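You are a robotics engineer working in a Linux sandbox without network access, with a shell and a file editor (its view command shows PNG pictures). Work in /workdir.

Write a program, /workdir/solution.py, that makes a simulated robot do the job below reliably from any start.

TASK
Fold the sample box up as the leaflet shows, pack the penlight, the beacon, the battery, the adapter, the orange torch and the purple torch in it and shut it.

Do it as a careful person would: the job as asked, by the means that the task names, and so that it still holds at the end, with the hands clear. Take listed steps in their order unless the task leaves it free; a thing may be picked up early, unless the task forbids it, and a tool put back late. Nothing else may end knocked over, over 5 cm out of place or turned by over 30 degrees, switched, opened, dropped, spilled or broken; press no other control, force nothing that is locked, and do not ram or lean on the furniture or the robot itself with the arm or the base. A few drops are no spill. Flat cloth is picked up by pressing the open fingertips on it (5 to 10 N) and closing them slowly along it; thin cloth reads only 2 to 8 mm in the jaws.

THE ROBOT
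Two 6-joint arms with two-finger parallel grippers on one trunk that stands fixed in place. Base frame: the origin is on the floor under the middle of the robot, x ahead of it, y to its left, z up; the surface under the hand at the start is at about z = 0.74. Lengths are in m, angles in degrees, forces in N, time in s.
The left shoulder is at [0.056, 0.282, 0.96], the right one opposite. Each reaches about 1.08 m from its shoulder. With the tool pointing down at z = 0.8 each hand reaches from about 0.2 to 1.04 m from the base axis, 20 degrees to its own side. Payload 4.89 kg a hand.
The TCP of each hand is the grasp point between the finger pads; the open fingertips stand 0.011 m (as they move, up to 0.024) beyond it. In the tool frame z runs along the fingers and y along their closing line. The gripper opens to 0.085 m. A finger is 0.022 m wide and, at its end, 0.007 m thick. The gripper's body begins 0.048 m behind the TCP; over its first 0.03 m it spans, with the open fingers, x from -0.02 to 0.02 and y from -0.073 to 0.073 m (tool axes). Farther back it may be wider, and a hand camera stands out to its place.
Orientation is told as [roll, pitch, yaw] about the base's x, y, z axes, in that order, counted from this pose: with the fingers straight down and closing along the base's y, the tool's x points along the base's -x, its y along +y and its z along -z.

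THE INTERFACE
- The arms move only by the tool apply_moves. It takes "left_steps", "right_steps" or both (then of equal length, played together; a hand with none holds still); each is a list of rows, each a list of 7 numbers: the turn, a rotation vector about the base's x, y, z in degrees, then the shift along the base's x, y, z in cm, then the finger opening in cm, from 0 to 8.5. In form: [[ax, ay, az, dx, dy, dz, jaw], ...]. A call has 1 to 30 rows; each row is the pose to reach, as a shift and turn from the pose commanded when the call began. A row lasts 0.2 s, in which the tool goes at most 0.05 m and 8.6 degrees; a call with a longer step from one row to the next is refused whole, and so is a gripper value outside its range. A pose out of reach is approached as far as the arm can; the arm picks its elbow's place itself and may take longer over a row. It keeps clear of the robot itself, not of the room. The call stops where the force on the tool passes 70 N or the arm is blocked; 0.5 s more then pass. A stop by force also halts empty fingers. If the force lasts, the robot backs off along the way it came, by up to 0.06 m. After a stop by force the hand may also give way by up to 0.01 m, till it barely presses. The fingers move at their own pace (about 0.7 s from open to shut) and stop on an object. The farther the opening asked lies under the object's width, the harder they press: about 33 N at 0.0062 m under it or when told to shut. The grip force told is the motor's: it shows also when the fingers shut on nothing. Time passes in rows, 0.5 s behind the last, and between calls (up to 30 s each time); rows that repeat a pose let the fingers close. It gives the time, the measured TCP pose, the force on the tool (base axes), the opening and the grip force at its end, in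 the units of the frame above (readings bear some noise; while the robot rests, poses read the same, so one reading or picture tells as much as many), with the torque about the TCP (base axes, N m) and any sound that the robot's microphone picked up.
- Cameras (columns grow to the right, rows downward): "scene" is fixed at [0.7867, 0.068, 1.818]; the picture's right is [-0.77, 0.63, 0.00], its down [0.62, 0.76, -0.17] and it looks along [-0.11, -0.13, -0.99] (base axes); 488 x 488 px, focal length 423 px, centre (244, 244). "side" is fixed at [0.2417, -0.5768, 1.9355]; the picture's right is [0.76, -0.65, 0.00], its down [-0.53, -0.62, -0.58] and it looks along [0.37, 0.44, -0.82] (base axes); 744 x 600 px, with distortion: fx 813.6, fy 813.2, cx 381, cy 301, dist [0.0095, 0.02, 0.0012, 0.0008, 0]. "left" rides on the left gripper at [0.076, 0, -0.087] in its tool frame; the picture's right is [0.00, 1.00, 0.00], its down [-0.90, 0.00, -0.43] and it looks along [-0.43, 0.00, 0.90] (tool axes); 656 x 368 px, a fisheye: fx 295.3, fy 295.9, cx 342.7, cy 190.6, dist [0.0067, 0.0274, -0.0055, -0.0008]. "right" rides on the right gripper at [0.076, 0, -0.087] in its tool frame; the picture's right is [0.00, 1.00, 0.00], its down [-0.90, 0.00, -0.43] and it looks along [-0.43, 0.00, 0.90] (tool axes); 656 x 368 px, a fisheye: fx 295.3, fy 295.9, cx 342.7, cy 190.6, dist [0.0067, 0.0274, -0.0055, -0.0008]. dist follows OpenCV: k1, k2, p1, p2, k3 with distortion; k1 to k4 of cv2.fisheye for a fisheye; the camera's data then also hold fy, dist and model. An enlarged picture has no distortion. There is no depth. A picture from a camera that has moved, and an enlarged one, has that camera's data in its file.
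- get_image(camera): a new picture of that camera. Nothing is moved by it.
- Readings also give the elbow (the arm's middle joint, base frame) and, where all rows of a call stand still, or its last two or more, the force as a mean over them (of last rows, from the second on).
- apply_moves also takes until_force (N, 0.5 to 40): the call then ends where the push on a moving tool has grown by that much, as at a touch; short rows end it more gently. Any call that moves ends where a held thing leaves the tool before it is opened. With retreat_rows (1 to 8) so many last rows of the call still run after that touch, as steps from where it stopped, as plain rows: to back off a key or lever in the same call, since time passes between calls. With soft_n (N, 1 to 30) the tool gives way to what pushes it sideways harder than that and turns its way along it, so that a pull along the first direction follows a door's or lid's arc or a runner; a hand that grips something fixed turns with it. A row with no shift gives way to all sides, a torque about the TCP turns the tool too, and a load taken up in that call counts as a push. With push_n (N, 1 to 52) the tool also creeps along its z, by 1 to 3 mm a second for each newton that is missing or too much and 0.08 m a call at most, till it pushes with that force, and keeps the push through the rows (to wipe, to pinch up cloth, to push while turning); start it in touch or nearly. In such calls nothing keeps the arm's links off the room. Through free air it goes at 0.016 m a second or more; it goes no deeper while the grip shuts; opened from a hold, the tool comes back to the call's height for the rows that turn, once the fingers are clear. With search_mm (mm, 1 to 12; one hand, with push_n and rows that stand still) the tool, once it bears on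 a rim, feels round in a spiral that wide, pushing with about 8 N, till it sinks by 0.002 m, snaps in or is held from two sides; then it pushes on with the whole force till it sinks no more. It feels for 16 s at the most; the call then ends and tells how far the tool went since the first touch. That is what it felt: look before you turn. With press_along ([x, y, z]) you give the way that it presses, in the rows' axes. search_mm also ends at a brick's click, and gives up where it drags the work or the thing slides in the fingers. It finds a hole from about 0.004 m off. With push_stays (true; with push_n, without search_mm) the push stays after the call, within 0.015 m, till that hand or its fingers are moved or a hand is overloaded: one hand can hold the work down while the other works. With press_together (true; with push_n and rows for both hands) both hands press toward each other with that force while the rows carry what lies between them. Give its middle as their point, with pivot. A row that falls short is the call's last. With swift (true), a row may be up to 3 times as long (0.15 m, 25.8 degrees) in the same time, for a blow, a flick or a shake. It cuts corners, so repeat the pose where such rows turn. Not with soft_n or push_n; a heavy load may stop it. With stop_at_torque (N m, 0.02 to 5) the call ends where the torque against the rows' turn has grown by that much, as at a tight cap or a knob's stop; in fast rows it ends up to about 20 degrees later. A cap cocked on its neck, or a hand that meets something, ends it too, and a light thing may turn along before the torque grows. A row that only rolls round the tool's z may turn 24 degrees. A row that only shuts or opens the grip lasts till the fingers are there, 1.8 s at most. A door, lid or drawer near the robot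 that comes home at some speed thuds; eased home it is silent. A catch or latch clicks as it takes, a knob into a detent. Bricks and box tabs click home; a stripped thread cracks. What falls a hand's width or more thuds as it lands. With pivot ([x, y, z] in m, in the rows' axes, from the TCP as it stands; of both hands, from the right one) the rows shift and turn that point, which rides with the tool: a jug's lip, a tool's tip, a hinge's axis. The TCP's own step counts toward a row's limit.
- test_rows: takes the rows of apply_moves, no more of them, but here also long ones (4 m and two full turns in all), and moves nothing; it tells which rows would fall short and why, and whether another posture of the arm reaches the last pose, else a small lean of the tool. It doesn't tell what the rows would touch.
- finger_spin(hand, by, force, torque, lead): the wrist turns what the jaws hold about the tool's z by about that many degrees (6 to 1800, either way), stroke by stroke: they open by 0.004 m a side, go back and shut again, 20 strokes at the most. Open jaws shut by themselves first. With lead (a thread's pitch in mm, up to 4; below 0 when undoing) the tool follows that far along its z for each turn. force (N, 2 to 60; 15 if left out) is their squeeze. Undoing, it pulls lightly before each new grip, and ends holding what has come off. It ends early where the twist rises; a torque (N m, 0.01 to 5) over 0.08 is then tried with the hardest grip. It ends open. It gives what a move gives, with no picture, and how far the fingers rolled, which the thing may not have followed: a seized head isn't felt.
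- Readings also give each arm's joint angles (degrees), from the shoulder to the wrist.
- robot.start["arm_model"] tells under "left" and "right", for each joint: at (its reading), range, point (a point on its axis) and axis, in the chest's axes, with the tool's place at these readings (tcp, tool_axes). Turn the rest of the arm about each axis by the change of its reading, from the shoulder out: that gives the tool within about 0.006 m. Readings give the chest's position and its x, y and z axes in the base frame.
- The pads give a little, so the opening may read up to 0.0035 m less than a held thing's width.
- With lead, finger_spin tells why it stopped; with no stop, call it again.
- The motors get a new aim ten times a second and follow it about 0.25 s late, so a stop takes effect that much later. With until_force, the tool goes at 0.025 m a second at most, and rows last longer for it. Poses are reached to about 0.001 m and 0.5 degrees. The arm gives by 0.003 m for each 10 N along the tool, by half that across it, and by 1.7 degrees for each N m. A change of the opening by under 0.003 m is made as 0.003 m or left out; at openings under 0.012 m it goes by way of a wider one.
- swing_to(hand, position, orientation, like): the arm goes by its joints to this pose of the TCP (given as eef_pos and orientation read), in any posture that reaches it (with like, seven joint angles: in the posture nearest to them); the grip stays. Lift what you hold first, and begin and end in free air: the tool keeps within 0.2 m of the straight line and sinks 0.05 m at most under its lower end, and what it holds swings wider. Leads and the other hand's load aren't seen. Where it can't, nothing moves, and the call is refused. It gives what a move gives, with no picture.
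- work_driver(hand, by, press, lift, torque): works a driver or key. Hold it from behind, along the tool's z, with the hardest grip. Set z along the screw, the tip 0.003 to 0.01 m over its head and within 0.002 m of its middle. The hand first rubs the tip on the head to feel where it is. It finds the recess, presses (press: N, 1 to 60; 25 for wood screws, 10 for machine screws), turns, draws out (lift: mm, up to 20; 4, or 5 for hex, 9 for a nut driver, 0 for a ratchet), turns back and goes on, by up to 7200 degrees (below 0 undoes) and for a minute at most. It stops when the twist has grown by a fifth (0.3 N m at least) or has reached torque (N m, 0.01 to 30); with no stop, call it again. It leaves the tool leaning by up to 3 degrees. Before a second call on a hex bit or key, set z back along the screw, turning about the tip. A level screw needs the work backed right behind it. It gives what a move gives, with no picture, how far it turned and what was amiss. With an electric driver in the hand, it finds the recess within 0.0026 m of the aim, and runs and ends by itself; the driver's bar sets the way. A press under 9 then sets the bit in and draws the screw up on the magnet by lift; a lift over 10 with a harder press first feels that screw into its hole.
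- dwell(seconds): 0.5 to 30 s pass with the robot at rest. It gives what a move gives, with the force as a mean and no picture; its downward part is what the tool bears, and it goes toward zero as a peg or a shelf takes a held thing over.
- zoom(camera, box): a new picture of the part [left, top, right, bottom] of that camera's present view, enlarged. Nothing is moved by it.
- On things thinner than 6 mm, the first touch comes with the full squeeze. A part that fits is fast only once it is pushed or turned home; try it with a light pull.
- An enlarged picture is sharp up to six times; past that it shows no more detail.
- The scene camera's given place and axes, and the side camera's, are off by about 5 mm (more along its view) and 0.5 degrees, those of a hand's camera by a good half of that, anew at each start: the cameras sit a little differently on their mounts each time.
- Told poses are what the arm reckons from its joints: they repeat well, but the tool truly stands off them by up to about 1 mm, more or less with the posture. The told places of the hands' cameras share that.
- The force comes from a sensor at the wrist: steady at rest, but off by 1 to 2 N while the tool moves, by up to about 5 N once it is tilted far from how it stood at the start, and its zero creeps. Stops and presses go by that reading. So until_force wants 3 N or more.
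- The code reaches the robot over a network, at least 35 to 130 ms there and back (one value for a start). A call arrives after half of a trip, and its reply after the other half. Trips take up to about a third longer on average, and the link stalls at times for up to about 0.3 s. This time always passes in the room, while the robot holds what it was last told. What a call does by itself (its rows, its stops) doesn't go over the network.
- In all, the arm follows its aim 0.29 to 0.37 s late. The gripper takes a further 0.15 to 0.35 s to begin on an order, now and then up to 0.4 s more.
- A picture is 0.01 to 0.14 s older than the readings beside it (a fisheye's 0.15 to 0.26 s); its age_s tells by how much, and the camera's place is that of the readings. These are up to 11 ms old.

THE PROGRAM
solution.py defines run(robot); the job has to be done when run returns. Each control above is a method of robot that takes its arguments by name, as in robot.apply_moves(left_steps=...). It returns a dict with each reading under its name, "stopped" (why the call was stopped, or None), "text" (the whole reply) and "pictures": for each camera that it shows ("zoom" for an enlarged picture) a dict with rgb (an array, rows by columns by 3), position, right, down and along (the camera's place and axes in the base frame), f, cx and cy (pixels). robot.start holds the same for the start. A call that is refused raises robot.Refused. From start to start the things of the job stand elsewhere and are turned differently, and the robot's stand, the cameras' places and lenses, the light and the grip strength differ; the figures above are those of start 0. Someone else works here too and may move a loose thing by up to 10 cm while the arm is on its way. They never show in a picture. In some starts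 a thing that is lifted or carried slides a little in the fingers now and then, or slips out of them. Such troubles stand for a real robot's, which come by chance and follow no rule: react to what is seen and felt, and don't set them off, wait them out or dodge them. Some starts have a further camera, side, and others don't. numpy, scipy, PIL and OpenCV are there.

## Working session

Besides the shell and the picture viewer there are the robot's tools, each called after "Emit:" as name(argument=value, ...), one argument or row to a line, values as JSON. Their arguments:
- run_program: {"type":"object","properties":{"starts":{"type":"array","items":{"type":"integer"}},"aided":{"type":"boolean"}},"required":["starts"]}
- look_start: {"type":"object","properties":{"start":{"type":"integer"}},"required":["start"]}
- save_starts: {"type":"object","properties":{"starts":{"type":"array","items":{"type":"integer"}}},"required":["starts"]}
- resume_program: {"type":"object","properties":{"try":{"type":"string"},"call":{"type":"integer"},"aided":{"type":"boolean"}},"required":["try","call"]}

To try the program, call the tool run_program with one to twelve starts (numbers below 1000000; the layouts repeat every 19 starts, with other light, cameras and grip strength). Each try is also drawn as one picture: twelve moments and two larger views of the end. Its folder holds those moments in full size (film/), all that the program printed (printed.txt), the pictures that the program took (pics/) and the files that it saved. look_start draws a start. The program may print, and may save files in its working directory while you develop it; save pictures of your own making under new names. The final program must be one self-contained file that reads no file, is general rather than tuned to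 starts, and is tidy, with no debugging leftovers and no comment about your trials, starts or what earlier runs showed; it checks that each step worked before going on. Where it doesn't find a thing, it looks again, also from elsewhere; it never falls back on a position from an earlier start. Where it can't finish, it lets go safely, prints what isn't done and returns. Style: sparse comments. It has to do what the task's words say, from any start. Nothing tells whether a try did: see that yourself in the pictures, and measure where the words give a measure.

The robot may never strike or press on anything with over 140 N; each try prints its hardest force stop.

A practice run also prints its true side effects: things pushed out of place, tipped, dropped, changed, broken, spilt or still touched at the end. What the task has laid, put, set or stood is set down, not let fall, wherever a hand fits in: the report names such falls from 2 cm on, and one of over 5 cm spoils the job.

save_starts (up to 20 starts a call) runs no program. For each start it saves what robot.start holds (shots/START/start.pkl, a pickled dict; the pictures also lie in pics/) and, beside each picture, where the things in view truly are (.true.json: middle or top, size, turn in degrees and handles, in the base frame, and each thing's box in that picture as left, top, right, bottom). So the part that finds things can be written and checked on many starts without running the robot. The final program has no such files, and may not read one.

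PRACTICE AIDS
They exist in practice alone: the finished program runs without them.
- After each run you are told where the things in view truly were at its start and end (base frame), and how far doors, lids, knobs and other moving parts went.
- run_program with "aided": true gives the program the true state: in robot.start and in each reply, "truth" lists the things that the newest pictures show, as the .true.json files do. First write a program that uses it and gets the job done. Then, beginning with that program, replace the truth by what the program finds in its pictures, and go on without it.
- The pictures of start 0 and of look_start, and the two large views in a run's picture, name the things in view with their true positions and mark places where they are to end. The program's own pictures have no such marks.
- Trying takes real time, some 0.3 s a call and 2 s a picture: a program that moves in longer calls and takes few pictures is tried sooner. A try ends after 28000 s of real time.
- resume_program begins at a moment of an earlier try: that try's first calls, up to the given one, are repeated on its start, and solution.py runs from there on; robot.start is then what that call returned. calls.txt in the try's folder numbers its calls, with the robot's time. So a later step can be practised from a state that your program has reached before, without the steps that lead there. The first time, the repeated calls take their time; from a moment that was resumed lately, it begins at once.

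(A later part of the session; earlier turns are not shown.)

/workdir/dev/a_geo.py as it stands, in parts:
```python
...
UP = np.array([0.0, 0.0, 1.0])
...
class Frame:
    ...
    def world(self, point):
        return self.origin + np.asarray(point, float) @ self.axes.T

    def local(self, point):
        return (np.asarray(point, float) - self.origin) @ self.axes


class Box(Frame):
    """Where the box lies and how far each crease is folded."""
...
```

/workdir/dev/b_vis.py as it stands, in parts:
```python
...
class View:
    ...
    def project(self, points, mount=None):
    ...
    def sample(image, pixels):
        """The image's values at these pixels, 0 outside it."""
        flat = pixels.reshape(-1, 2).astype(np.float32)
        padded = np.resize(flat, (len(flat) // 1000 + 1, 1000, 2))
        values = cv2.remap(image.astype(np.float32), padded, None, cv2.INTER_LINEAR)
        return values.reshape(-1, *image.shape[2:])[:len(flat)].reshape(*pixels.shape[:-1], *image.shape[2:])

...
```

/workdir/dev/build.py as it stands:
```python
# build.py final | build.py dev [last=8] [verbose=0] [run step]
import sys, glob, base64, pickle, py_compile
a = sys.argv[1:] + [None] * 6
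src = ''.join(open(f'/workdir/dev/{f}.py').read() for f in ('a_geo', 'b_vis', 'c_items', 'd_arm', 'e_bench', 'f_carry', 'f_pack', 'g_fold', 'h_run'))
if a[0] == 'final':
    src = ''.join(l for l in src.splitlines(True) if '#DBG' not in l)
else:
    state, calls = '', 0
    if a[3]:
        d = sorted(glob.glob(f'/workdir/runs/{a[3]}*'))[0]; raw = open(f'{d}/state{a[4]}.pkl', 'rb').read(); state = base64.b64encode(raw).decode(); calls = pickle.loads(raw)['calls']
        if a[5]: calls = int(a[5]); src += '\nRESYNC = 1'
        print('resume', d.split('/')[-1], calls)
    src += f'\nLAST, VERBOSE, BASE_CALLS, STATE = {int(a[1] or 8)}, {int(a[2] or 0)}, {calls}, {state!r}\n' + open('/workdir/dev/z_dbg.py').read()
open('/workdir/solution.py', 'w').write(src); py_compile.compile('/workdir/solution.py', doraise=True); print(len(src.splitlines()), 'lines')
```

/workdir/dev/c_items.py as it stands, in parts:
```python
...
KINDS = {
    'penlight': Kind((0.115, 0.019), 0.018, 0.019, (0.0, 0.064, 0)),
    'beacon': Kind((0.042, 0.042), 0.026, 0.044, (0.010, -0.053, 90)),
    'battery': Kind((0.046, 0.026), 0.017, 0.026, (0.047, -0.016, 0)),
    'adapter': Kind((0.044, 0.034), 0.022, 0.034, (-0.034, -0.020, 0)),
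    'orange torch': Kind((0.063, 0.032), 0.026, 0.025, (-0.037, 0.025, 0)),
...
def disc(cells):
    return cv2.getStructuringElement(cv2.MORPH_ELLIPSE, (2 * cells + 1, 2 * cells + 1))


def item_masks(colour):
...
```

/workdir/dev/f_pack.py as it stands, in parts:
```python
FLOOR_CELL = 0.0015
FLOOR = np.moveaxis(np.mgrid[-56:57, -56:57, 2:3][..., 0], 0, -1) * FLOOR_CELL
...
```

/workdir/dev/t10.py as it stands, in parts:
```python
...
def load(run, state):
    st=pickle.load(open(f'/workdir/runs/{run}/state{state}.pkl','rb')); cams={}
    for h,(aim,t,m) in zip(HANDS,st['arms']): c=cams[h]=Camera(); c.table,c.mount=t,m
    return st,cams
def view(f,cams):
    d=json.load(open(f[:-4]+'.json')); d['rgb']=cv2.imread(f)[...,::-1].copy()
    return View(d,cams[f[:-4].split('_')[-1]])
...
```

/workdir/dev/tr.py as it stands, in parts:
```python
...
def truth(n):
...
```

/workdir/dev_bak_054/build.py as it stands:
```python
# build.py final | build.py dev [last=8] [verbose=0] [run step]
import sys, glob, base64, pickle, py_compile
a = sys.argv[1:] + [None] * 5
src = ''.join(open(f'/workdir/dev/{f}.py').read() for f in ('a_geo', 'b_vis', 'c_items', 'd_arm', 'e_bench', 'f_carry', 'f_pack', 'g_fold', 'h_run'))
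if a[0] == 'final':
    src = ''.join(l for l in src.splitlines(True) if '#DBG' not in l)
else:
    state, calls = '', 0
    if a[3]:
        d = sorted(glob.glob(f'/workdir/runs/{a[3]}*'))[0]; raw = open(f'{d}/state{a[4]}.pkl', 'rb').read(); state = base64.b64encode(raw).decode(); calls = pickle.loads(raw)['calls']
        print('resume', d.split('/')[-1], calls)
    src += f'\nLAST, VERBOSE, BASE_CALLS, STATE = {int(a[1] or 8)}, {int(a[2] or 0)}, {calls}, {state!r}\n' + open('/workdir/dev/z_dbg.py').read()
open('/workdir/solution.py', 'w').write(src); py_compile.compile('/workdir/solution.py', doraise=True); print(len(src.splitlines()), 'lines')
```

```bash
cd /workdir/dev; cat f_carry.py f_pack.py
```

```text
Load = namedtuple('Load', 'name grasp')


def nearest_item(bench, name, pose):
    """The gap between the fingertips and the nearest other item, and that item."""
    fingers = hand_points(pose, 0)[:15, :2]
    return min([(cdist(fingers, spine(other, sighting)).min() - KINDS[other].patch[1] / 2, other)
                for other, sighting in bench.items.items() if other != name], default=(1, None))


def grasp_pose(bench, name, sighting, box=None):
    """The arm that takes an item, and its open hand round it, as clear of the box and other items as may be."""
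    kind, centre, axis = KINDS[name], sighting.centre, sighting.axis
    point = vec(*centre + axis * TORCH_HEAD * ('torch' in name), TABLE + 0.025)
    arm = max(bench.arms, key=lambda arm: arm.spare_reach(Pose(point, FINGERS_DOWN, 0)))
    own = np.degrees(np.arctan2(axis[1], axis[0]))
    yaws = np.arange(-90, 91, 15) if name == 'beacon' else [(own + 90 + 25 * arm.outward) % 180 - 90 - 25 * arm.outward]
    obstacles, poses = bench.obstacles(box), []
    for spare in (0.024, 0.012):
        for yaw in sorted(yaws, key=abs):
            pose = arm.reachable(Pose(point, turn(UP, yaw) @ FINGERS_DOWN, kind.width + spare))
            lowest = min(hand_points(pose._replace(jaw=jaw), 0)[:, 2].min() for jaw in (pose.jaw, kind.width))
            poses.append(raised(pose, TABLE + 0.0035 - lowest))
            if overlap(poses[-1], obstacles, 0.03) < 0 and nearest_item(bench, name, poses[-1])[0] > 0.008:
                return arm, poses[-1]
    return arm, min(poses, key=lambda pose: max(overlap(pose, obstacles, 0.006), 0)
                    - min(nearest_item(bench, name, pose)[0], 0.008))


def find_item(bench, name):
    """Look until the item has been seen from close above. One that has tumbled shows another size."""
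    lookouts = [(arm, x, y * arm.outward) for x in (0.56, 0.74) for y in (0.4, 0.1) for arm in bench.arms]
    known, doubtful = bench.items.pop(name, None), []
    last = known.centre if known else bench.box.pose[:2]
    for _ in range(20):
        if known:
            arm, pose = grasp_pose(bench, name, known)
            pose = Pose(vec(*known.centre, TABLE + 0.15), pose.rotation, pose.jaw)
            pose = raised(pose, max(overlap(pose, bench.obstacles(), 0.025) + 0.015, 0))
        elif lookouts:
            arm, x, y = lookouts.pop(0)
            pose = Pose(vec(x, y, TABLE + 0.3), FINGERS_DOWN, 0.085)
        else:
            break
        bench.park(bench.other(arm), pose)
        bench.travel(arm, arm.reachable(pose))
        seen = sight_items(arm.look(), bench.box)
        bench.items.update({other: sighting for other in seen.keys() - {name} for sighting in seen[other]
                            if sighting.doubt < 0.003 and sighting.slant < 0.8})
        best = min((sighting for sighting in seen[name]
                    if all(np.linalg.norm(sighting.centre - other.centre) > 0.02 for other in doubtful)),
                   key=lambda sighting: sighting.doubt, default=None)
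        if best and known and np.linalg.norm(best.centre - known.centre) < 0.025:
            if best.doubt < CLEAR_SIGHT:
                bench.items[name] = best
                return best
            doubtful.append(best)
            best = None
        known = best
    best = min(doubtful, key=lambda sighting: np.linalg.norm(sighting.centre - last), default=None)
    if best is None or np.linalg.norm(best.centre - last) > 0.35:
        raise Failed(f'the {name} is not to be seen')
    bench.items[name] = best
    return best


def holds(arm):
    """Whether the item that was picked up is still in the jaws."""
    if arm.load and not 0.012 < arm.opening < KINDS[arm.load.name].width + 0.012:
        arm.load = None
    return arm.load is not None


def pick_up(bench, name, rearrange=True):
    """Gives the arm that holds the item and its pose at the grasp."""
    for _ in range(4):
        arm, pose = grasp_pose(bench, name, find_item(bench, name))
        gap, neighbour = nearest_item(bench, name, pose)
        if rearrange and gap < 0.002 and not in_box(bench, neighbour) and relocate(bench, neighbour):
            rearrange = False
            continue
        bench.park(bench.other(arm), pose)
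        bench.travel(arm, arm.reachable(raised(pose, 0.03)))
        if not arm.touch(pose, 6) or arm.position[2] < pose.position[2] + 0.005:
            arm.set_jaw(0)
            arm.load = Load(name, arm.aim)
            if holds(arm):
                return arm, arm.aim
            arm.set_jaw(pose.jaw)
        arm.withdraw(arm.reachable(raised(arm.aim, 0.05)))
    raise Failed(f'the {name} could not be picked up')


def in_box(bench, name):
    return max(abs(bench.box.local((*bench.items[name].centre, TABLE)))) < SIDE_X


def set_down(arm, pose, leeway):
    """Lower the held item till it bears and let it go; it is kept if it bears too high. True if it is down."""
    for force in (4, 10):
        if holds(arm) and arm.position[2] > pose.position[2] + 0.004:
            arm.touch(raised(pose, -0.001), force)
    down = holds(arm) and arm.position[2] < pose.position[2] + leeway
    if down:
        arm.set_jaw(arm.opening + 0.009)
        arm.load = None
    arm.withdraw(arm.reachable(raised(arm.aim, 0.06)), step=0.025)
    return down


def carried(grasp, start, end, degrees):
    """The hand's pose once it has taken an item's centre from start to end and turned it."""
    spin = turn(UP, degrees)
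    return Pose((*end, 0) + spin @ (grasp.position - (*start, 0)), spin @ grasp.rotation, 0)


def carry(bench, arm, pose):
    """Bring the held item to this pose; True if it is still held there."""
    if holds(arm):
        bench.park(bench.other(arm), pose)
        bench.travel(arm, arm.reachable(pose), KINDS[arm.load.name].patch[0] / 2)
    return holds(arm)


def put_back(bench, arm):
    if holds(arm) and carry(bench, arm, raised(arm.load.grasp, 0.03)):
        set_down(arm, arm.load.grasp, leeway=np.inf)


def relocate(bench, name, shift=np.zeros(2)):
    """Move an item to where it is out of the way; False if there is no such place."""
    if not free_place(bench, name, shift):
        return False
    arm, grasp = pick_up(bench, name, rearrange=False)
    place, degrees = free_place(bench, name, shift) or (bench.items[name], 0)
    goal = carried(grasp, bench.items[name].centre, place.centre, degrees)
    if carry(bench, arm, raised(goal, 0.03)) and set_down(arm, goal, 0.012):
        bench.items[name] = place
    put_back(bench, arm)
    return True


def in_reach(bench, box, margin):
    spots = ((bench.front, 0.152, -0.005, 0.06), (bench.front, 0.135, -0.12, 0.07), (bench.back, 0.135, 0.11, 0.07),
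             (bench.back, 0.138, 0.215, 0.06), (bench.back, 0.01, -0.053, 0.09), (bench.back, 0.047, -0.016, 0.09))
    return all(arm.spare_reach(tip_pose(box.world(spot), box.tool())) > margin for arm, *spot in spots)


def plan_slide(bench):
    """The least shift that brings all work on the blank into reach and keeps its base on the table."""
    if in_reach(bench, bench.box, 0.006):
        return np.zeros(2)
    edge = MAP_CORNER[0] + MAP_CELL * np.argmax(bench.bare.sum(1) > 50)
    footing = [(-SIDE_X, -WALL_Y, 0), (-SIDE_X, WALL_Y, 0), (-0.03, 0.25, 0)]
    for shift in sorted(np.mgrid[-0.2:0.001:0.01, -0.2:0.201:0.01].reshape(2, -1).T, key=np.linalg.norm):
        box = bench.box.shifted(shift)
        if box.world(footing)[:, 0].min() > edge + 0.005 and in_reach(bench, box, 0.016):
            return shift
    raise Failed('the blank lies out of reach')


def room_map(free):
    return cv2.distanceTransform(free.astype(np.uint8), cv2.DIST_L2, 5) * MAP_CELL


def room_to_work(box, shift):
    """A map of the distance from where the blank lies and will slide, and where fingers will stand beside it."""
    spots = [(-0.008, 0.008, -0.225, -0.19), (-0.008, 0.008, 0.35, 0.385)]
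    spots += [(s * a, s * b, c, d) for s in (-1, 1) for a, b, c, d in ((0.13, 0.165, -0.07, 0.003),
                                                                       (0.12, 0.152, 0.207, 0.283))]
    shapes = [box.shifted(shift).world([(a, c, 0), (b, c, 0), (b, d, 0), (a, d, 0)]) for a, b, c, d in spots]
    for share in np.linspace(0, 1, 8):
        shapes += box.shifted(shift * share).polygons()
    return room_map(~cover(shapes))


def well_placed(bench, name, sighting, shift, room, margin):
    """Out of the way of the folding, and to be picked up with an upright hand once the lid is up."""
    if room[to_cells(spine(name, sighting))].min() < KINDS[name].patch[1] / 2 + margin:
        return False
    box = bench.box.shifted(shift).with_folds(LID_UP)
    arm, pose = grasp_pose(bench, name, sighting, box)
    return (arm.spare_reach(pose._replace(rotation=FINGERS_DOWN)) > 2 * margin - 0.033
            and overlap(pose, bench.obstacles(box), margin + 0.01) < 0)


def free_place(bench, name, shift):
    """A place for the item on the bare table, near to where it lies and with room all round, and the turn to it."""
    bare, now, room = bench.bare.astype(np.uint8), bench.items[name], room_to_work(bench.box, shift)
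    for other in sorted(bench.items, key=lambda other: other != name):
        line = np.c_[to_cells(spine(other, bench.items[other]))[::-1]]
        cv2.polylines(bare, [line], False, int(other == name), 13 if other == name else int(KINDS[other].width / MAP_CELL))
    space, (arm, grasp), options = room_map(bare), grasp_pose(bench, name, now), []
    for degrees in (0, -45, 45, -90, 90):
        axis = turn(UP, degrees)[:2, :2] @ now.axis
        for spot in np.argwhere(np.minimum(space, room)[::3, ::3] > 0.025) * 3 * MAP_CELL + MAP_CORNER:
            place = now._replace(centre=spot, axis=axis)
            clearance = space[to_cells(spine(name, place))].min() - KINDS[name].patch[1] / 2
            if clearance > 0.022:
                cost = np.linalg.norm(spot - now.centre) + abs(degrees) / 900 - 8 * min(clearance, 0.04)
                options.append((cost, degrees, place))
    options.sort(key=lambda option: option[0])
    for margin in (0.018, 0.011):
        for _, degrees, place in options:
            goal = carried(grasp, now.centre, place.centre, degrees)
            if (arm.spare_reach(goal) > 0.02 and abs(attitude(goal)[2]) < 2.2
                    and well_placed(bench, name, place, shift, room, margin)):
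                return place, degrees
    return None


def slide_blank(bench, shift):
    """Drag the blank under two fingertips that stand abreast."""
    arm, heading = bench.front, np.degrees(np.arctan2(shift[1], shift[0]))
    tool = turn(UP, (heading + 90) % 180 - 90) @ FINGERS_DOWN
    bench.park(bench.back)
    bench.travel(arm, arm.reachable(bench.at((0, 0.06, 0.018), tool, 0.05)))
    arm.touch(raised(arm.aim, -0.022))
    arm.press(15, -UP)
    goal = arm.aim._replace(position=arm.aim.position + (*shift * 1.1, 0))
    arm.press(15, -UP, goal, step=0.008)
    bench.let_go(arm)
    bench.box = bench.box.shifted(shift)


def make_room(bench):
    """Slide the blank into reach, and move the items that would be in the way or out of reach."""
    for name in KINDS:
        if name not in bench.items:
            find_item(bench, name)
    for _ in range(12):
        shift = plan_slide(bench)
        room = room_to_work(bench.box, shift)
        awkward = [name for name, sighting in bench.items.items()
                   if not well_placed(bench, name, sighting, shift, room, 0.008)]
        if not any(relocate(bench, name, shift) for name in awkward):
            if not shift.any():
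                return
            slide_blank(bench, shift)
        bench.review()
    raise Failed('there is no room to fold the blank')


FLOOR_CELL = 0.0015
FLOOR = np.moveaxis(np.mgrid[-56:57, -56:57, 2:3][..., 0], 0, -1) * FLOOR_CELL


def survey_box(bench, arm):
    """The items that are seen in the box, and a map of what is taken of its floor."""
    bench.park(bench.other(arm))
    taken, seen = np.ones(FLOOR.shape[:2], bool), set()
    for x, y in ((0.03, -0.03), (0.09, 0.02)):
        bench.hover(arm, (x, y, 0.16))
        view, = bench.locate(arm)
        floor = bench.box.world(FLOOR)
        taken &= view.sample(view.card, view.project(floor)) < 0.5
        for name, mask in item_masks(view.sample(view.colour, view.project(floor + UP * 0.012))).items():
            if mask.sum() * FLOOR_CELL ** 2 > 0.3 * np.prod(KINDS[name].patch):
                seen.add(name)
    survey_box.taken = taken #DBG
    return seen, taken


def footprint(name, x, y, yaw):
    """The floor cells that an item and the opened fingers round it need."""
    kind = KINDS[name]
    along, across = np.moveaxis(abs((FLOOR - (x, y, 0)) @ turn(UP, yaw)), -1, 0)[:2]
    if name == 'beacon':
        body = np.hypot(along, across) < kind.width / 2 + 0.002
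    else:
        body = (along < kind.patch[0] / 2 + 0.002) & (across < kind.patch[1] / 2 + 0.002)
    prongs = (name == 'adapter') & (along < 0.038) & (across < 0.009)
    fingers = (abs(along - TORCH_HEAD * ('torch' in name)) < PAD) & (across < kind.width / 2 + 0.011)
    return (body | prongs | fingers).astype(np.float32)


def choose_slot(name, taken, later):
    """The item's own slot or, where something lies there, the nearest one that leaves room for the later items."""
    kind, options = KINDS[name], []
    claims = taken + 0.2 * sum(footprint(other, *KINDS[other].slot) for other in later)
    detour = np.linalg.norm(FLOOR[..., :2] - kind.slot[:2], axis=-1)
    for yaw in (0, 90):
        along, across = np.moveaxis(abs(FLOOR @ turn(UP, yaw)), -1, 0)[:2]
        fits = (along < 0.076 - kind.patch[0] / 2 - 0.016 * (name == 'adapter')) & (across < 0.055 - kind.width / 2)
        fits |= (detour < 0.003) & (yaw == kind.slot[2])
        clash = cv2.filter2D(claims.astype(np.float32), -1, footprint(name, 0, 0, yaw), borderType=cv2.BORDER_CONSTANT)
        cost = np.where(fits, clash + 2500 * np.minimum(detour, 0.02) + 200 * detour + 20 * (yaw != kind.slot[2]), np.inf)
        options.append((cost.min(), *FLOOR.reshape(-1, 3)[cost.argmin(), :2], yaw))
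    return min(options)[1:]


def put_in_box(bench, name, slot, leeway):
    """Gives the arm that carried the item. What can't be set down in its slot is put back."""
    kind, (x, y, yaw) = KINDS[name], slot
    arm, grasp = pick_up(bench, name)
    offset = vec(*bench.items[name].centre, TABLE + kind.height / 2) - grasp.position
    ahead, _, below = offset @ grasp.rotation

    def goal():
        tool = bench.box.tool(-yaw * bench.way(arm))
        return Pose(bench.box.world((x, y, CARD + kind.height / 2 + below)) - tool[:, 0] * ahead, tool, 0)

    if carry(bench, arm, raised(goal(), 0.08)):
        bench.locate(*bench.arms)
        if carry(bench, arm, raised(goal(), 0.03)) and set_down(arm, goal(), leeway):
            bench.items[name] = bench.items[name]._replace(centre=goal().position[:2])
        put_back(bench, arm)
    return arm


def pack(bench):
    arm, tries = bench.front, dict.fromkeys(KINDS, 0)
    while True:
        packed, taken = survey_box(bench, arm)
        missing = [name for name in KINDS if name not in packed]
        if not missing:
            return
        name = missing[0]
        tries[name] += 1
        if tries[name] > 5:
            raise Failed(f'the {name} would not go into the box')
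        headroom = WALL - CARD - KINDS[name].height
        arm = put_in_box(bench, name, choose_slot(name, taken, missing[1:]), 0.012 if tries[name] < 3 else headroom)
```

```bash
cd /workdir/dev; cat b_vis.py c_items.py
```

```text
# Colours are log ratios less those of the table: warm is red over blue, green is green over both.
CARD_WARM, WHITE = 0.54, (0.16, 0, 0.3)


class Camera:
    """What is learnt of a hand camera: the table's colour in it and how it sits on its mount."""

    def __init__(self):
        self.table, self.mount = None, np.zeros(6)


class View:
    def __init__(self, picture, camera):
        self.data, self.camera = picture, camera
        self.axes = np.array([picture['right'], picture['down'], picture['along']], float)
        self.position = np.array(picture['position'], float)
        log = np.log(cv2.GaussianBlur(picture['rgb'].astype(np.float32), (0, 0), 0.8) + 4)
        red, green, blue = cv2.split(log)
        self.colour = np.dstack([red - blue, green - (red + blue) / 2, (red + green + blue) / 3])
        self.size = self.colour.shape[:2]
        if camera.table is None:
            camera.table = self.table_colour()
        self.colour -= camera.table
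        self.colour[picture['rgb'].min(-1) > 235] = WHITE
        warm, green, light = cv2.split(self.colour)
        neutral = (abs(green) < 0.09) & (light > -1.0)
        self.card = neutral & (warm > CARD_WARM * 0.6) & (warm < CARD_WARM * 1.5)
        self.table = neutral & (abs(warm) < 0.085)
        self.beyond = neutral & (warm < CARD_WARM * 0.55)

    def table_colour(self):
        """The bluest colour that covers much of the work area."""
        grid = np.mgrid[0.5:1:0.005, -0.5:0.4:0.005].reshape(2, -1).T
        seen = self.sample(self.colour, self.project(np.c_[grid, np.full(len(grid), TABLE)]))
        seen = seen[seen[:, 2] > np.log(60)]
        counts, edges = np.histogram(seen[:, 0], np.arange(-1, 1, 0.04))
        warm = edges[np.argmax(counts > 0.3 * counts.max())] + 0.03
        return np.median(seen[abs(seen[:, 0] - warm) < 0.07], 0)

    def project(self, points, mount=None):
        mount = self.camera.mount if mount is None else mount
        ray = ((points - self.position) @ self.axes.T - mount[:3]) @ Rotation.from_rotvec(mount[3:]).as_matrix()
        radius = np.hypot(ray[..., 0], ray[..., 1]) + 1e-9
        angle = np.minimum(np.arctan2(radius, ray[..., 2]), 1.5)
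        scale = angle * np.polyval([*self.data['dist'][::-1], 1], angle ** 2) / radius
        return np.stack([self.data['cx'] + self.data['f'] * scale * ray[..., 0],
                         self.data['cy'] + self.data['fy'] * scale * ray[..., 1]], -1)

    @staticmethod
    def sample(image, pixels):
        """The image's values at these pixels, 0 outside it."""
        flat = pixels.reshape(-1, 2).astype(np.float32)
        padded = np.resize(flat, (len(flat) // 1000 + 1, 1000, 2))
        values = cv2.remap(image.astype(np.float32), padded, None, cv2.INTER_LINEAR)
        return values.reshape(-1, *image.shape[2:])[:len(flat)].reshape(*pixels.shape[:-1], *image.shape[2:])

    def plan(self, image, corner, shape, cell, height):
        """The image as seen from straight above on a level plane; rows run along x."""
        cells = np.moveaxis(np.indices(shape), 0, -1) * cell + corner
        return self.sample(image, self.project(np.dstack([cells, np.full(shape, TABLE + height)])))

    def silhouette(self, box, zoom=1):
        pixels = (self.project(box.folded()) + 0.5) * zoom - 0.5
        fixed = np.round(pixels * 8).astype(np.int32)
        mask = np.zeros(np.multiply(self.size, zoom), np.uint8)
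        for under, over in zip(FACES[::2], FACES[1::2]):
            a, b = fixed[under], fixed[over]
            for shape in (a, b, *np.stack([a, b, np.roll(b, -1, 0), np.roll(a, -1, 0)], 1)):
                cv2.fillPoly(mask, [shape], 1, shift=3)
        return mask

    def mismatch(self, box):
        inside = self.silhouette(box) > 0
        return (inside & self.beyond).sum() + (~inside & self.card).sum()

    def edges(self, box, reach):
        """Pair the box's silhouette with the card's edge against the table, up to reach pixels off."""
        pixels = self.project(box.folded())
        along = self.project(box.folded(OUTLINE + TANGENT * 0.001)) - pixels
        normal = along[:, ::-1] * (1, -1) / (np.linalg.norm(along, axis=1, keepdims=True) + 1e-9)
        mask = self.silhouette(box, 3)

        def covered(offset):
            return self.sample(mask, (pixels + normal * offset + 0.5) * 3 - 0.5) > 0.5

        normal *= np.where(covered(0.7), -1, 1)[:, None]
        index = np.flatnonzero(~covered(0.7) & ~covered(5) & covered(-0.7) & covered(-5))
        steps = np.arange(-reach - 4, reach + 4.1, 0.5)
        probes = pixels[index, None] + normal[index, None] * steps[:, None]
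        card, table = self.sample(self.card, probes), self.sample(self.table, probes)
        warm = self.sample(self.colour[..., 0], probes) - CARD_WARM / 2
        here, after = warm[:, 8:-8], warm[:, 9:-7]
        crossing = (here > 0) & (after <= 0) & (card[:, :-16] > 0.5) & (table[:, 16:] > 0.5)
        offsets = np.where(crossing, steps[8:-8] + 0.5 * here / np.maximum(here - after, 1e-6), np.inf)
        offset = offsets[np.arange(len(index)), np.argmin(abs(offsets), 1)]
        found = np.isfinite(offset)
        contradicted = ~found & ((table[:, 0] > 0.5) | (card[:, -1] > 0.5))
        kept = index[found]
        return kept, normal[kept], pixels[kept] + normal[kept] * offset[found, None], contradicted.sum()


def best_cover(evidence, polygons, yaws):
    """The place and turn at which the polygons best cover the evidence on a map, and end where it does."""
    middle = MAP_CORNER + 100 * MAP_CELL

    def best_at(yaw):
        inside = cover(polygon[:, :2] @ turn(UP, -yaw)[:2, :2] + middle for polygon in polygons)[:201, :201]
        pattern = 2.0 * inside - cv2.dilate(inside.astype(np.uint8), np.ones((11, 11)))
        scores = cv2.filter2D(evidence.astype(np.float32), -1, pattern, borderType=cv2.BORDER_CONSTANT)
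        return scores.max(), *MAP_CORNER + MAP_CELL * vec(*np.unravel_index(scores.argmax(), MAP_SHAPE)), yaw

    return max(map(best_at, yaws))[1:]


def search_box(views, folds, yaws):
    evidence = sum(view.plan(view.card * 1.0 - view.table, MAP_CORNER, MAP_SHAPE, MAP_CELL, 0.01) for view in views)
    return Box(*best_cover(np.clip(evidence, -1, 1), Box(0, 0, 0, folds).polygons(), yaws), folds)


def search_leaflet(bare, box):
    """The leaflet's foot, where it hides the table beyond the blank."""
    evidence = np.where(bare | cover(box.polygons()), -1, 1)
    evidence[:to_cells(box.origin)[0]] = -1
    foot = np.array([(0, -1), (0, 1), (0.3, 1), (0.3, -1)]) * Leaflet.HALF
    return Leaflet(*best_cover(evidence, [foot], range(-30, 31, 2)))


def fit_box(views, box, loose=(), calibrate=False, slack=0.03):
    """Refine the box's pose, its loose creases and, if asked, the cameras' mounts; None if it won't fit."""
    cameras = list(dict.fromkeys(view.camera for view in views)) if calibrate else []
    prior = np.r_[box.pose, [box.folds.get(name, 0) for name in loose], np.zeros(6 * len(cameras))]
    spread = np.r_[slack, slack, 8, [10] * len(loose), ([0.003] * 3 + [0.005] * 3) * len(cameras)]

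    def unpack(state):
        values = prior + state * spread
        mounts = dict(zip(cameras, values[3 + len(loose):].reshape(-1, 6)))
        return Box(*values[:3], {**box.folds, **dict(zip(loose, values[3:]))}), mounts

    def misfit(state):
        guess, mounts = unpack(state)
        points = guess.folded()
        return np.concatenate([((view.project(points[index], mounts.get(view.camera)) - edge) * normal).sum(1)
                               for view, (index, normal, edge, _) in zip(views, pairs)])

    state, fitted, unit = np.zeros(len(prior)), box, np.eye(len(prior))
    for reach in (24, 12, 6, 3):
        pairs = [view.edges(fitted, reach) for view in views]
        slopes = np.array([misfit(state + step * 0.01) - misfit(state - step * 0.01) for step in unit]).T * 50
        for _ in range(4):
            residual = misfit(state)
            weights = 0.25 / (1 + (residual * 4 / reach) ** 2)
            knowledge = slopes.T * weights @ slopes + unit
            state = state - np.linalg.solve(knowledge, slopes.T * weights @ residual + state)
        fitted, mounts = unpack(state)
        for camera, mount in mounts.items():
            camera.mount = mount
    matched, contradicted = sum(len(pair[0]) for pair in pairs), sum(pair[3] for pair in pairs)
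    own = 3 + len(loose)
    error = np.sqrt(np.diag(np.linalg.inv(knowledge[:own, :own])))[:3] * spread[:3]
    fit_box.info = (matched, contradicted, error * (1e3, 1e3, 1), np.sqrt(np.mean(residual ** 2)), pairs) #DBG
    sure = matched > 5 * contradicted and max(error[:2]) < 0.0015 and error[2] < 0.8
    return fitted if sure else None


# patch: length and width of the coloured part; width: in the jaws; slot: x, y and tool yaw in the box
Kind = namedtuple('Kind', 'patch height width slot')
KINDS = {
    'penlight': Kind((0.115, 0.019), 0.018, 0.019, (0.0, 0.064, 0)),
    'beacon': Kind((0.042, 0.042), 0.026, 0.044, (0.010, -0.053, 90)),
    'battery': Kind((0.046, 0.026), 0.017, 0.026, (0.047, -0.016, 0)),
    'adapter': Kind((0.044, 0.034), 0.022, 0.034, (-0.034, -0.020, 0)),
    'orange torch': Kind((0.063, 0.032), 0.026, 0.025, (-0.037, 0.025, 0)),
    'purple torch': Kind((0.063, 0.032), 0.026, 0.025, (0.037, 0.025, 0)),
}
TORCH_HEAD, CLEAR_SIGHT = 0.02, 0.005
# axis points to the narrower end; doubt is how far the patch's size is off, slant allowed for
Sighting = namedtuple('Sighting', 'centre axis slant doubt')


def disc(cells):
    return cv2.getStructuringElement(cv2.MORPH_ELLIPSE, (2 * cells + 1, 2 * cells + 1))


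def item_masks(colour):
    warm, green, light = cv2.split(colour)
    masks = {
        'penlight': (warm < -0.45) & (abs(green) < 0.14) & (light < 0.15),
        'beacon': (warm > 0.6) & (green < -0.22),
        'orange torch': (warm > 0.95) & (green > -0.12) & (green < 0.2),
        'purple torch': (abs(warm + 0.1) < 0.3) & (green < -0.19),
        'battery': (abs(warm) < 0.35) & (green > 0.15),
        'adapter': (abs(warm - WHITE[0]) < 0.09) & (abs(green) < 0.07) & (light > 0.1),
    }
    masks = {name: (mask & (light > -1.5)).astype(np.uint8) for name, mask in masks.items()}
    white = cv2.morphologyEx(masks['adapter'], cv2.MORPH_OPEN, disc(1))
    levers = cv2.dilate(masks['orange torch'] | masks['purple torch'], disc(5))
    label = cv2.morphologyEx(masks['battery'] & (1 - levers), cv2.MORPH_CLOSE, disc(4))
    label = cv2.morphologyEx(label, cv2.MORPH_OPEN, disc(3))
    _, parts = cv2.connectedComponents(white)
    cap = np.isin(parts, parts[cv2.dilate(label, disc(2)) & white > 0]) & cv2.dilate(label, disc(9))
    masks['battery'], masks['adapter'] = label | cap, white & (1 - cap)
    return masks


def measure_patch(kind, cells, eye, height):
    """A patch of colour, given as places on a level plane at that height, taken for an item."""
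    drop = eye[2] - TABLE - height
    cells = cells + (eye[:2] - cells) * (kind.height / 2 - height) / drop
    centre, size, angle = cv2.minAreaRect(cells.astype(np.float32) * 1000)
    centre, size = np.divide(centre, 1000), np.divide(size, 1000) + 0.001
    axis = vec(*cos_sin(angle + 90 * (size[1] > size[0])))
    if (cells.mean(0) - centre) @ axis > 0:
        axis = -axis
    slant = np.linalg.norm(centre - eye[:2]) / drop
    excess = np.sort(size)[::-1] - kind.patch
    doubt = max(-excess.min(), excess.max() - kind.height * slant, 0)
    measure_patch.sizes[slant] = np.sort(size)[::-1] #DBG
    return Sighting(centre, axis, slant, doubt)
measure_patch.sizes = {} #DBG


def sight_items(view, box):
    """name -> the patches that have the item's colour and about its size, and lie on the table or the box."""
    cell, height = 0.0015, 0.013
    reach = min(0.5, 1.3 * (view.position[2] - TABLE))
    corner, shape = view.position[:2] - reach, (int(2 * reach / cell),) * 2
    colour = view.plan(view.colour + (0, 0, 9), corner, shape, cell, height) - np.float32((0, 0, 9))
    ground = view.plan(view.table | view.card & (view.silhouette(box) > 0), corner, shape, cell, height)
    unseen = cv2.dilate((colour[..., 2] < -8).astype(np.uint8), disc(2))
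    found = {name: [] for name in KINDS}
    for name, mask in item_masks(colour).items():
        mask = cv2.morphologyEx(cv2.morphologyEx(mask, cv2.MORPH_CLOSE, disc(3)), cv2.MORPH_OPEN, disc(2))
        for contour in cv2.findContours(mask, cv2.RETR_EXTERNAL, cv2.CHAIN_APPROX_NONE)[0]:
            if len(contour) < 30:
                continue
            patch = cv2.fillPoly(np.zeros_like(mask), [contour], 1)
            sighting = measure_patch(KINDS[name], np.argwhere(patch) * cell + corner, view.position, height)
            if sighting.doubt < 0.014 and sighting.slant < 1.2 and not (unseen & patch).any():
                rim = cv2.dilate(patch, disc(9)) > cv2.dilate(patch, disc(5))
                if ground[rim].mean() > 0.55:
                    found[name].append(sighting)
    return found


def spine(name, sighting):
    """Points along the item's middle line; the item lies within half its width of them."""
    length = KINDS[name].patch[0] + 0.03 * (name == 'adapter') - KINDS[name].patch[1]
    return sighting.centre + np.linspace(-0.5, 0.5, 9)[:, None] * length * sighting.axis
```

```bash
cd /workdir/dev; ls ../runs/063_start31; for r in 052 054 057 063; do python3 br.py $r | tr '\n' ' ' | sed 's/# /\n/g' | awk '{s=""; while (match($0, /SLIP[0-9]+\[[^]]*\]|[0-9]+:set it [A-Za-z]+ dz [-0-9.]+|slot [a-z ]+\[[^]]*\]/)) {s=s " " substr($0,RSTART,RLENGTH); n=$1; if(!h) h=$1; $0=substr($0,RSTART+RLENGTH)}; if (s!="") print h, s; h=""}'; done; python3 build.py final; awk 'length>120 {print FILENAME": "FNR": "length}' ../solution.py; python3 -m pyflakes ../solution.py 2>&1 | head -3
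```

```text
calls.txt
film
film.png
floor297.png
floor318.png
floor339.png
floor360.png
floor384.png
floor405.png
floor426.png
log.txt
pics
printed.txt
solution.py
state0.pkl
state1.pkl
state2.pkl
state3.pkl
state4.pkl
state5.pkl
state6.pkl
state7.pkl
state8.pkl
state9.pkl
052_start13  SLIP26[67.3 135.5 75.1]
052_start9  SLIP278[139.1 221.5 190.3]
057_start20  SLIP280[104.3 419.5 108.4] SLIP307[158.6 244.9 115.8]
057_start22  393:set it True dz 5.9
057_start23  SLIP324[-20.3 399.8 262.9]
057_start28  SLIP331[10.4 -53.2 108.2] slot battery [52.5 -13.5 0. ] 356:set it True dz 11.6
063_start35  SLIP285[234.7 288.6 75.1]
1470 lines
../solution.py: 699: 121
../solution.py: 957: 123
../solution.py: 1051: 122
python3.13: No module named pyflakes
```

```bash
cd /workdir/dev; python3 lg.py 057_start28 0 78 | cut -c1-220 | grep -v "locate" | head -50; python3 lg.py 057_start22 0 7 | cut -c1-220 | grep -v "locate" | sed -n 1,40p | grep -A2 -B3 "dz 5.9"
```

```text
##### 057_start28
[295 648s] == 7
[301 655s] survey
[305 663s] found penlight [626.3 424.5] err [1.3 -3.5] size [120.7 19.3] slant 0.35 doubt 0.0
[308 669s] picked penlight left w17.5
[317 683s] set it True dz 2.6 w26.7
[323 689s] survey pe pen[-2 67 12]
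[326 695s] found beacon [807. 422.8] err [-0. -0.2] size [43. 41.5] slant 0.35 doubt 0.5
[329 701s] picked beacon left w44.0
[331 708s] STOP  21 (left hand): the held thing left the tool
[339 718s] survey pebe bea[20 -42 16]
[339 718s] slot battery [52.5 -13.5 0. ]
[342 723s] found battery [911.6 208.3] err [-0.4 -0.7] size [48.1 28.3] slant 0.34 doubt 0.0
[345 729s] picked battery left w26.5
[356 744s] set it True dz 11.6 w35.1
[363 751s] survey pebeba bat[53 -12 11]
[366 756s] found adapter [914.3 74. ] err [-2.7 -4. ] size [45.9 35.3] slant 0.36 doubt 0.0
[369 761s] picked adapter left w34.3
[379 775s] set it True dz 1.2 w43.2
[386 782s] survey pebebaa ada[-28 -20 14]
[390 789s] found orange torch [609.4 -235.1] err [3.4 1.9] size [67. 29.5] slant 0.34 doubt 2.5
[393 794s] picked orange torch right w25.9
[402 806s] set it True dz 0.5 w35.1
[408 812s] survey pebebaao tor[-41 24 14]
[411 817s] found purple torch [872.6 -201.7] err [3.6 2.3] size [70. 31.] slant 0.34 doubt 1.0
[414 822s] picked purple torch right w25.9
[423 834s] set it True dz -1.8 w35.1
[429 841s] survey pebebaaopu bat[52 -19 11] tor[34 23 14]
[429 841s] == 8
[456 897s] done
[338 706s] survey pebeba bat[47 -17 11]
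[380 786s] found adapter [964.9 -62.1] err [6.9 -6.1] size [46.5 37.4] slant 0.50 doubt 0.0
[383 795s] picked adapter right w36.4
[393 809s] set it True dz 5.9 w44.9
[399 816s] survey pebebaa ada[-26 -20 14]
[402 821s] found orange torch [644.5 -299.1] err [3.5 -0.1] size [68. 31.] slant 0.34 doubt 1.0
```

View /workdir/runs/057_start28/film.png

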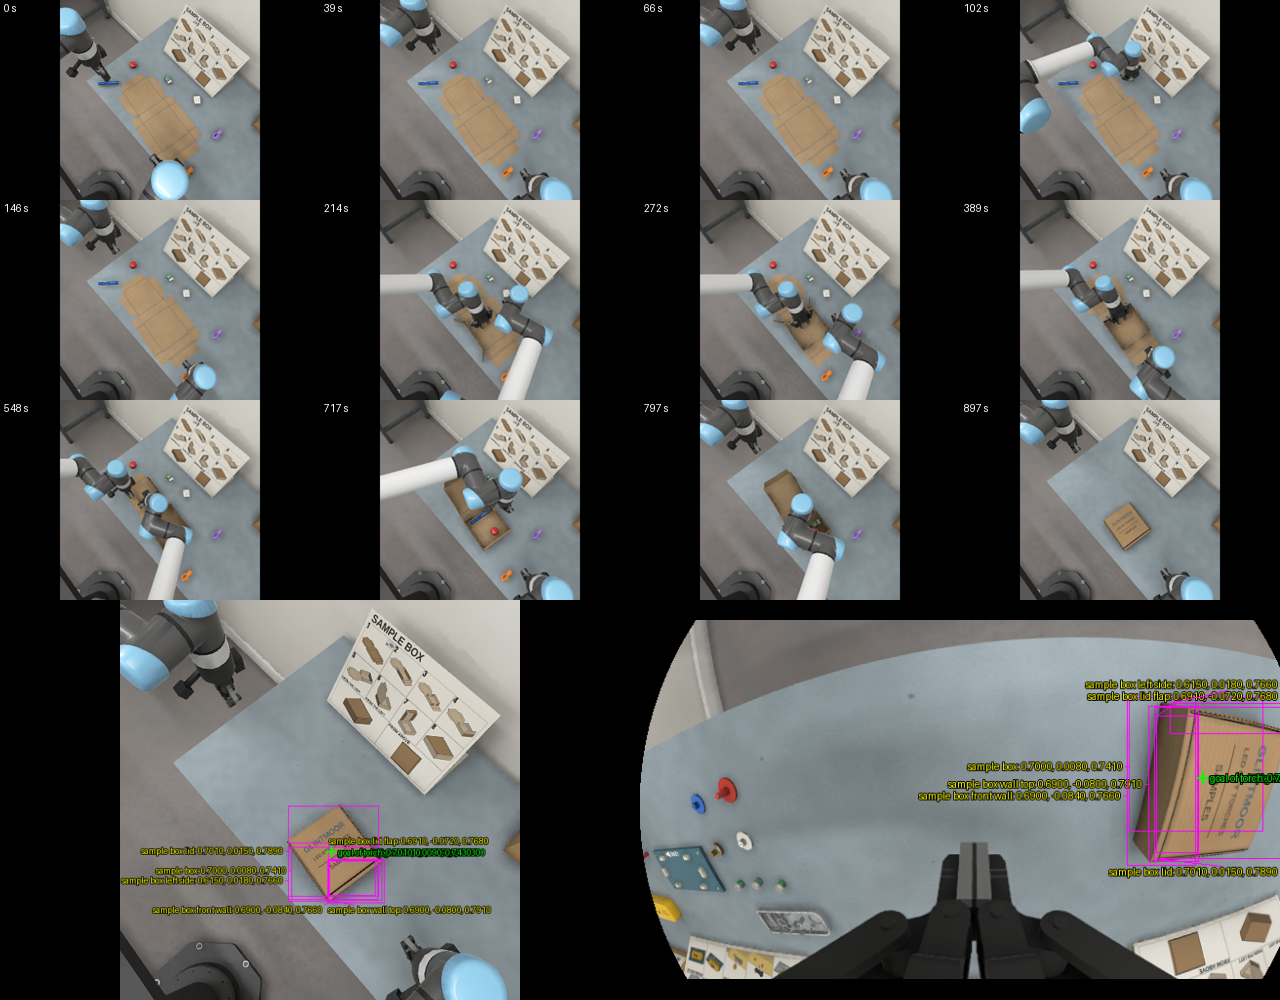

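```bash
cd /workdir/dev; python3 build.py dev 8 0 057_start28 8
```

```text
resume 057_start28 429
1595 lines
```

Emit:
resume_program(
  try="057_start28",
  call=429,
  aided=true,
)

```text
start 28: the program ran to its end; ended at 896 s after 27 calls; force stops 0; side effects: none; picture: runs/069_start28/film.png
truly, at the start (base frame, m): sample box middle [0.694, 0.009, 0.741], turned -7.0 degrees; penlight middle [0.625, 0.428, 0.749], turned -39.0 degrees; sample box inside top [0.694, 0.01, 0.743], turned -7.0 degrees; beacon middle [0.807, 0.423, 0.753], turned 71.0 degrees; battery middle [0.894, 0.204, 0.748], turned -98.0 degrees; adapter middle [0.935, 0.01, 0.751], turned 51.0 degrees; torch middle [0.62, -0.229, 0.751], turned -4.0 degrees; torch middle [0.869, -0.204, 0.751], turned 3.0 degrees; sample box left front ear middle [0.57, -0.095, 0.741], turned to -0.0 degrees (shut 90.0, open 0.0); sample box inner wall middle [0.674, -0.162, 0.741], turned to 0.0 degrees (shut 90.0, open 0.0); sample box left lid wing middle [0.621, 0.25, 0.741], turned to 0.0 degrees (shut 90.0, open 0.0); sample box wall top middle [0.677, -0.134, 0.741], turned to -0.0 degrees (shut 90.0, open 0.0); sample box front wall middle [0.68, -0.107, 0.741], turned to -0.0 degrees (shut 90.0, open 0.0); sample box left side middle [0.584, 0.022, 0.741], turned to 0.0 degrees (shut 90.0, open 0.0); sample box lid flap middle [0.734, 0.34, 0.741], turned to 0.0 degrees (shut 90.0, open 0.0); sample box lid middle [0.721, 0.234, 0.741], turned to 0.0 degrees (shut 90.0, open 0.0)
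truly, at the end (base frame, m): sample box middle [0.7, 0.008, 0.741], turned -7.0 degrees; penlight middle [0.707, 0.075, 0.752], turned -7.0 degrees; sample box inside top [0.7, 0.01, 0.743], turned -7.0 degrees; beacon middle [0.713, -0.041, 0.756], turned -17.0 degrees; battery middle [0.75, -0.016, 0.751], turned -15.0 degrees; adapter middle [0.669, -0.009, 0.754], turned -7.0 degrees; torch middle [0.664, 0.038, 0.754], turned -2.0 degrees; torch middle [0.738, 0.028, 0.754], turned -3.0 degrees; sample box wall top middle [0.689, -0.08, 0.791], turned to 86.6 degrees (shut 90.0, open 0.0); sample box front wall middle [0.689, -0.083, 0.766], turned to 89.4 degrees (shut 90.0, open 0.0); sample box left front ear middle [0.633, -0.073, 0.766], turned to 89.6 degrees (shut 90.0, open 0.0); sample box inner wall middle [0.69, -0.076, 0.767], turned to 92.5 degrees (shut 90.0, open 0.0); sample box lid flap middle [0.69, -0.072, 0.768], turned to 86.3 degrees (shut 90.0, open 0.0); sample box right front ear middle [0.746, -0.087, 0.766], turned to 89.6 degrees (shut 90.0, open 0.0); sample box lid middle [0.701, 0.015, 0.789], turned to 93.4 degrees (shut 90.0, open 0.0); sample box left side middle [0.614, 0.018, 0.766], turned to 89.9 degrees (shut 90.0, open 0.0)
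truly, parts that move: sample box left front ear turns from 90 (shut) to 0 (open) degrees: -0 at the start, -73.9 to 149.1 on the way, 89.6 at the end; sample box inner wall turns from 90 (shut) to 0 (open) degrees: 0 at the start, 0 to 109.2 on the way, 92.5 at the end; sample box left lid wing turns from 90 (shut) to 0 (open) degrees: 0 at the start, 0 to 154.2 on the way, 91.9 at the end; sample box wall top turns from 90 (shut) to 0 (open) degrees: -0 at the start, -0 to 97.9 on the way, 86.6 at the end; sample box front wall turns from 90 (shut) to 0 (open) degrees: -0 at the start, -0 to 90.5 on the way, 89.4 at the end; sample box left side turns from 90 (shut) to 0 (open) degrees: 0 at the start, 0 to 159.4 on the way, 89.9 at the end; sample box lid flap turns from 90 (shut) to 0 (open) degrees: 0 at the start, 0 to 104 on the way, 86.3 at the end; sample box lid turns from 90 (shut) to 0 (open) degrees: 0 at the start, -0.3 to 93.4 on the way, 93.4 at the end
done
```

```bash
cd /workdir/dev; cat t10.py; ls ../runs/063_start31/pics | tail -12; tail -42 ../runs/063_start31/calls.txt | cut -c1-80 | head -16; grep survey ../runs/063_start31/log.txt
```

```text
import sys, glob, json, pickle; sys.path.insert(0,'/workdir')
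import solution; solution.P=lambda *a,**k:None
from solution import *
def load(run, state):
    st=pickle.load(open(f'/workdir/runs/{run}/state{state}.pkl','rb')); cams={}
    for h,(aim,t,m) in zip(HANDS,st['arms']): c=cams[h]=Camera(); c.table,c.mount=t,m
    return st,cams
def view(f,cams):
    d=json.load(open(f[:-4]+'.json')); d['rgb']=cv2.imread(f)[...,::-1].copy()
    return View(d,cams[f[:-4].split('_')[-1]])
if __name__=='__main__':
    run=sys.argv[1]; st,cams=load(run,7); p=np.array([*map(float,sys.argv[2:4]),TABLE+0.02]); lo,hi=map(int,sys.argv[4:6]); ims=[]
    for f in sorted(glob.glob(f'/workdir/runs/{run}/pics/*t.png')):
        n=int(f.split('/')[-1][:3])
        if not lo<=n<=hi: continue
        v=view(f,cams); px=v.project(p[None])[0]
        if not(20<px[0]<636 and 20<px[1]<348): continue
        c=v.colour[int(px[1]),int(px[0])]; s=sight_items(v)['adapter']
        print(f.split('/')[-1], px.round(), np.round(c*100), v.data['rgb'][int(px[1]),int(px[0])], [(np.round(x.centre*1e3),round(x.doubt*1e3,1)) for x in s], 'table', np.round(np.median(v.colour[v.table],0)*100))
475_right.json
475_right.png
478_right.json
478_right.png
483_left.json
483_left.png
485_right.json
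485_right.png
507_left.json
507_left.png
509_right.json
509_right.png
414 839.9 s get_image
415 841.0 s dwell
416 841.1 s get_image
417 842.8 s apply_moves
418 846.1 s apply_moves
419 847.7 s apply_moves
420 849.3 s apply_moves
421 852.2 s apply_moves
422 853.3 s dwell
423 853.4 s get_image
424 856.2 s apply_moves
425 857.3 s dwell
426 857.4 s get_image
427 861.1 s apply_moves
428 864.7 s apply_moves
429 865.8 s dwell
[297 656s] survey 
[318 688s] survey pe pen[-4 63 12]
[339 721s] survey pebe bea[ 10 -52  16]
[360 750s] survey pebeba bat[ 42 -16  11]
[384 790s] survey pebebaa ada[-31 -22  14]
[405 823s] survey pebebaao tor[-41  26  14]
[426 857s] survey pebebaaopu bat[ 42 -18  11] tor[34 28 14]
```

```bash
cd /workdir/dev; cat > t16.py <<'E'
from t10 import *
import re
rows = []
for d in sorted(glob.glob('/workdir/runs/0[56][37]_start*')):
    run = d.split('/')[-1]
    try: st, cams = load(run, 8)
    except Exception: continue
    box = Box(*st['box'][0], st['box'][1]); truth = {}
    for l in open(d + '/log.txt'):
        if 'survey' in l:
            for n, v in re.findall(r'(\w{3})\[([^]]*)\]', l.split('survey')[1]):
                v = np.array(v.split(), float)
                truth[n + ('o' if v[0] < 0 else 'p') * (n == 'tor')] = v
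    vs = []
    for f in sorted(glob.glob(d + '/pics/*t.png'))[::-1]:
        p = box.local(json.load(open(f[:-4] + '.json'))['position'])
        if abs(p[2] - 0.27) < 0.015 and min(np.linalg.norm(p[:2] - q) for q in ((-0.046, -0.03), (0.014, 0.02))) < 0.02: vs.append(view(f, cams))
        if len(vs) == 2: break
    floor = box.world(FLOOR); out = []
    masks = [item_masks(v.sample(v.colour, v.project(floor + UP * 0.012))) for v in vs]
    for name in KINDS:
        m = cv2.morphologyEx(masks[0][name] & masks[1][name], cv2.MORPH_OPEN, disc(2)); c = FLOOR[m > 0][:, :2] * 1e3
        t = truth['tor' + name[0] if 'torch' in name else name[:3]]
        if not len(c): out.append(name[:3] + ' NONE'); continue
        rows.append((name, *(c.mean(0) - t[:2]), *(c.mean(0) - np.multiply(KINDS[name].slot[:2], 1e3)), abs(c[:, 0]).max(), c[:, 1].min(), len(c) * FLOOR_CELL ** 2 / np.prod(KINDS[name].patch)))
    if out or len(vs) < 2: print(run, len(vs), out)
np.set_printoptions(precision=1, suppress=True, linewidth=200)
for name in KINDS:
    a = np.array([r[1:] for r in rows if r[0] == name]); print(f'{name:13}', len(a), 'min', a.min(0), 'max', a.max(0))
E
python3 t16.py
```

```text
penlight      23 min [ 9.  -2.9  7.4  0.1 52.5 55.5  0.6] max [15.   2.8 12.2  2.6 60.  58.5  0.7]
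beacon        23 min [ -0.7  -5.5   0.   -1.4  30.  -73.5   0.7] max [  3.1   0.6   9.4   5.5  39.  -67.5   0.8]
battery       23 min [ -6.4  -3.2  -7.1  -3.5  57.  -33.    0.6] max [  6.5   2.    0.5  -0.4  67.5 -24.    0.9]
adapter       23 min [  0.9  -9.    5.5  -9.   30.  -39.    0.1] max [ 23.3   0.2  10.2  -1.9  40.5 -36.    0.5]
orange torch  23 min [18.8 -7.4 13.8 -7.3 31.5 12.   0.1] max [22.3  3.5 18.1  1.5 37.5 15.   0.3]
purple torch  23 min [ 1.  -2.8 -2.4 -2.3 67.5  9.   0.8] max [ 4.1  2.7  1.5  0.7 70.5 12.   0.9]
```

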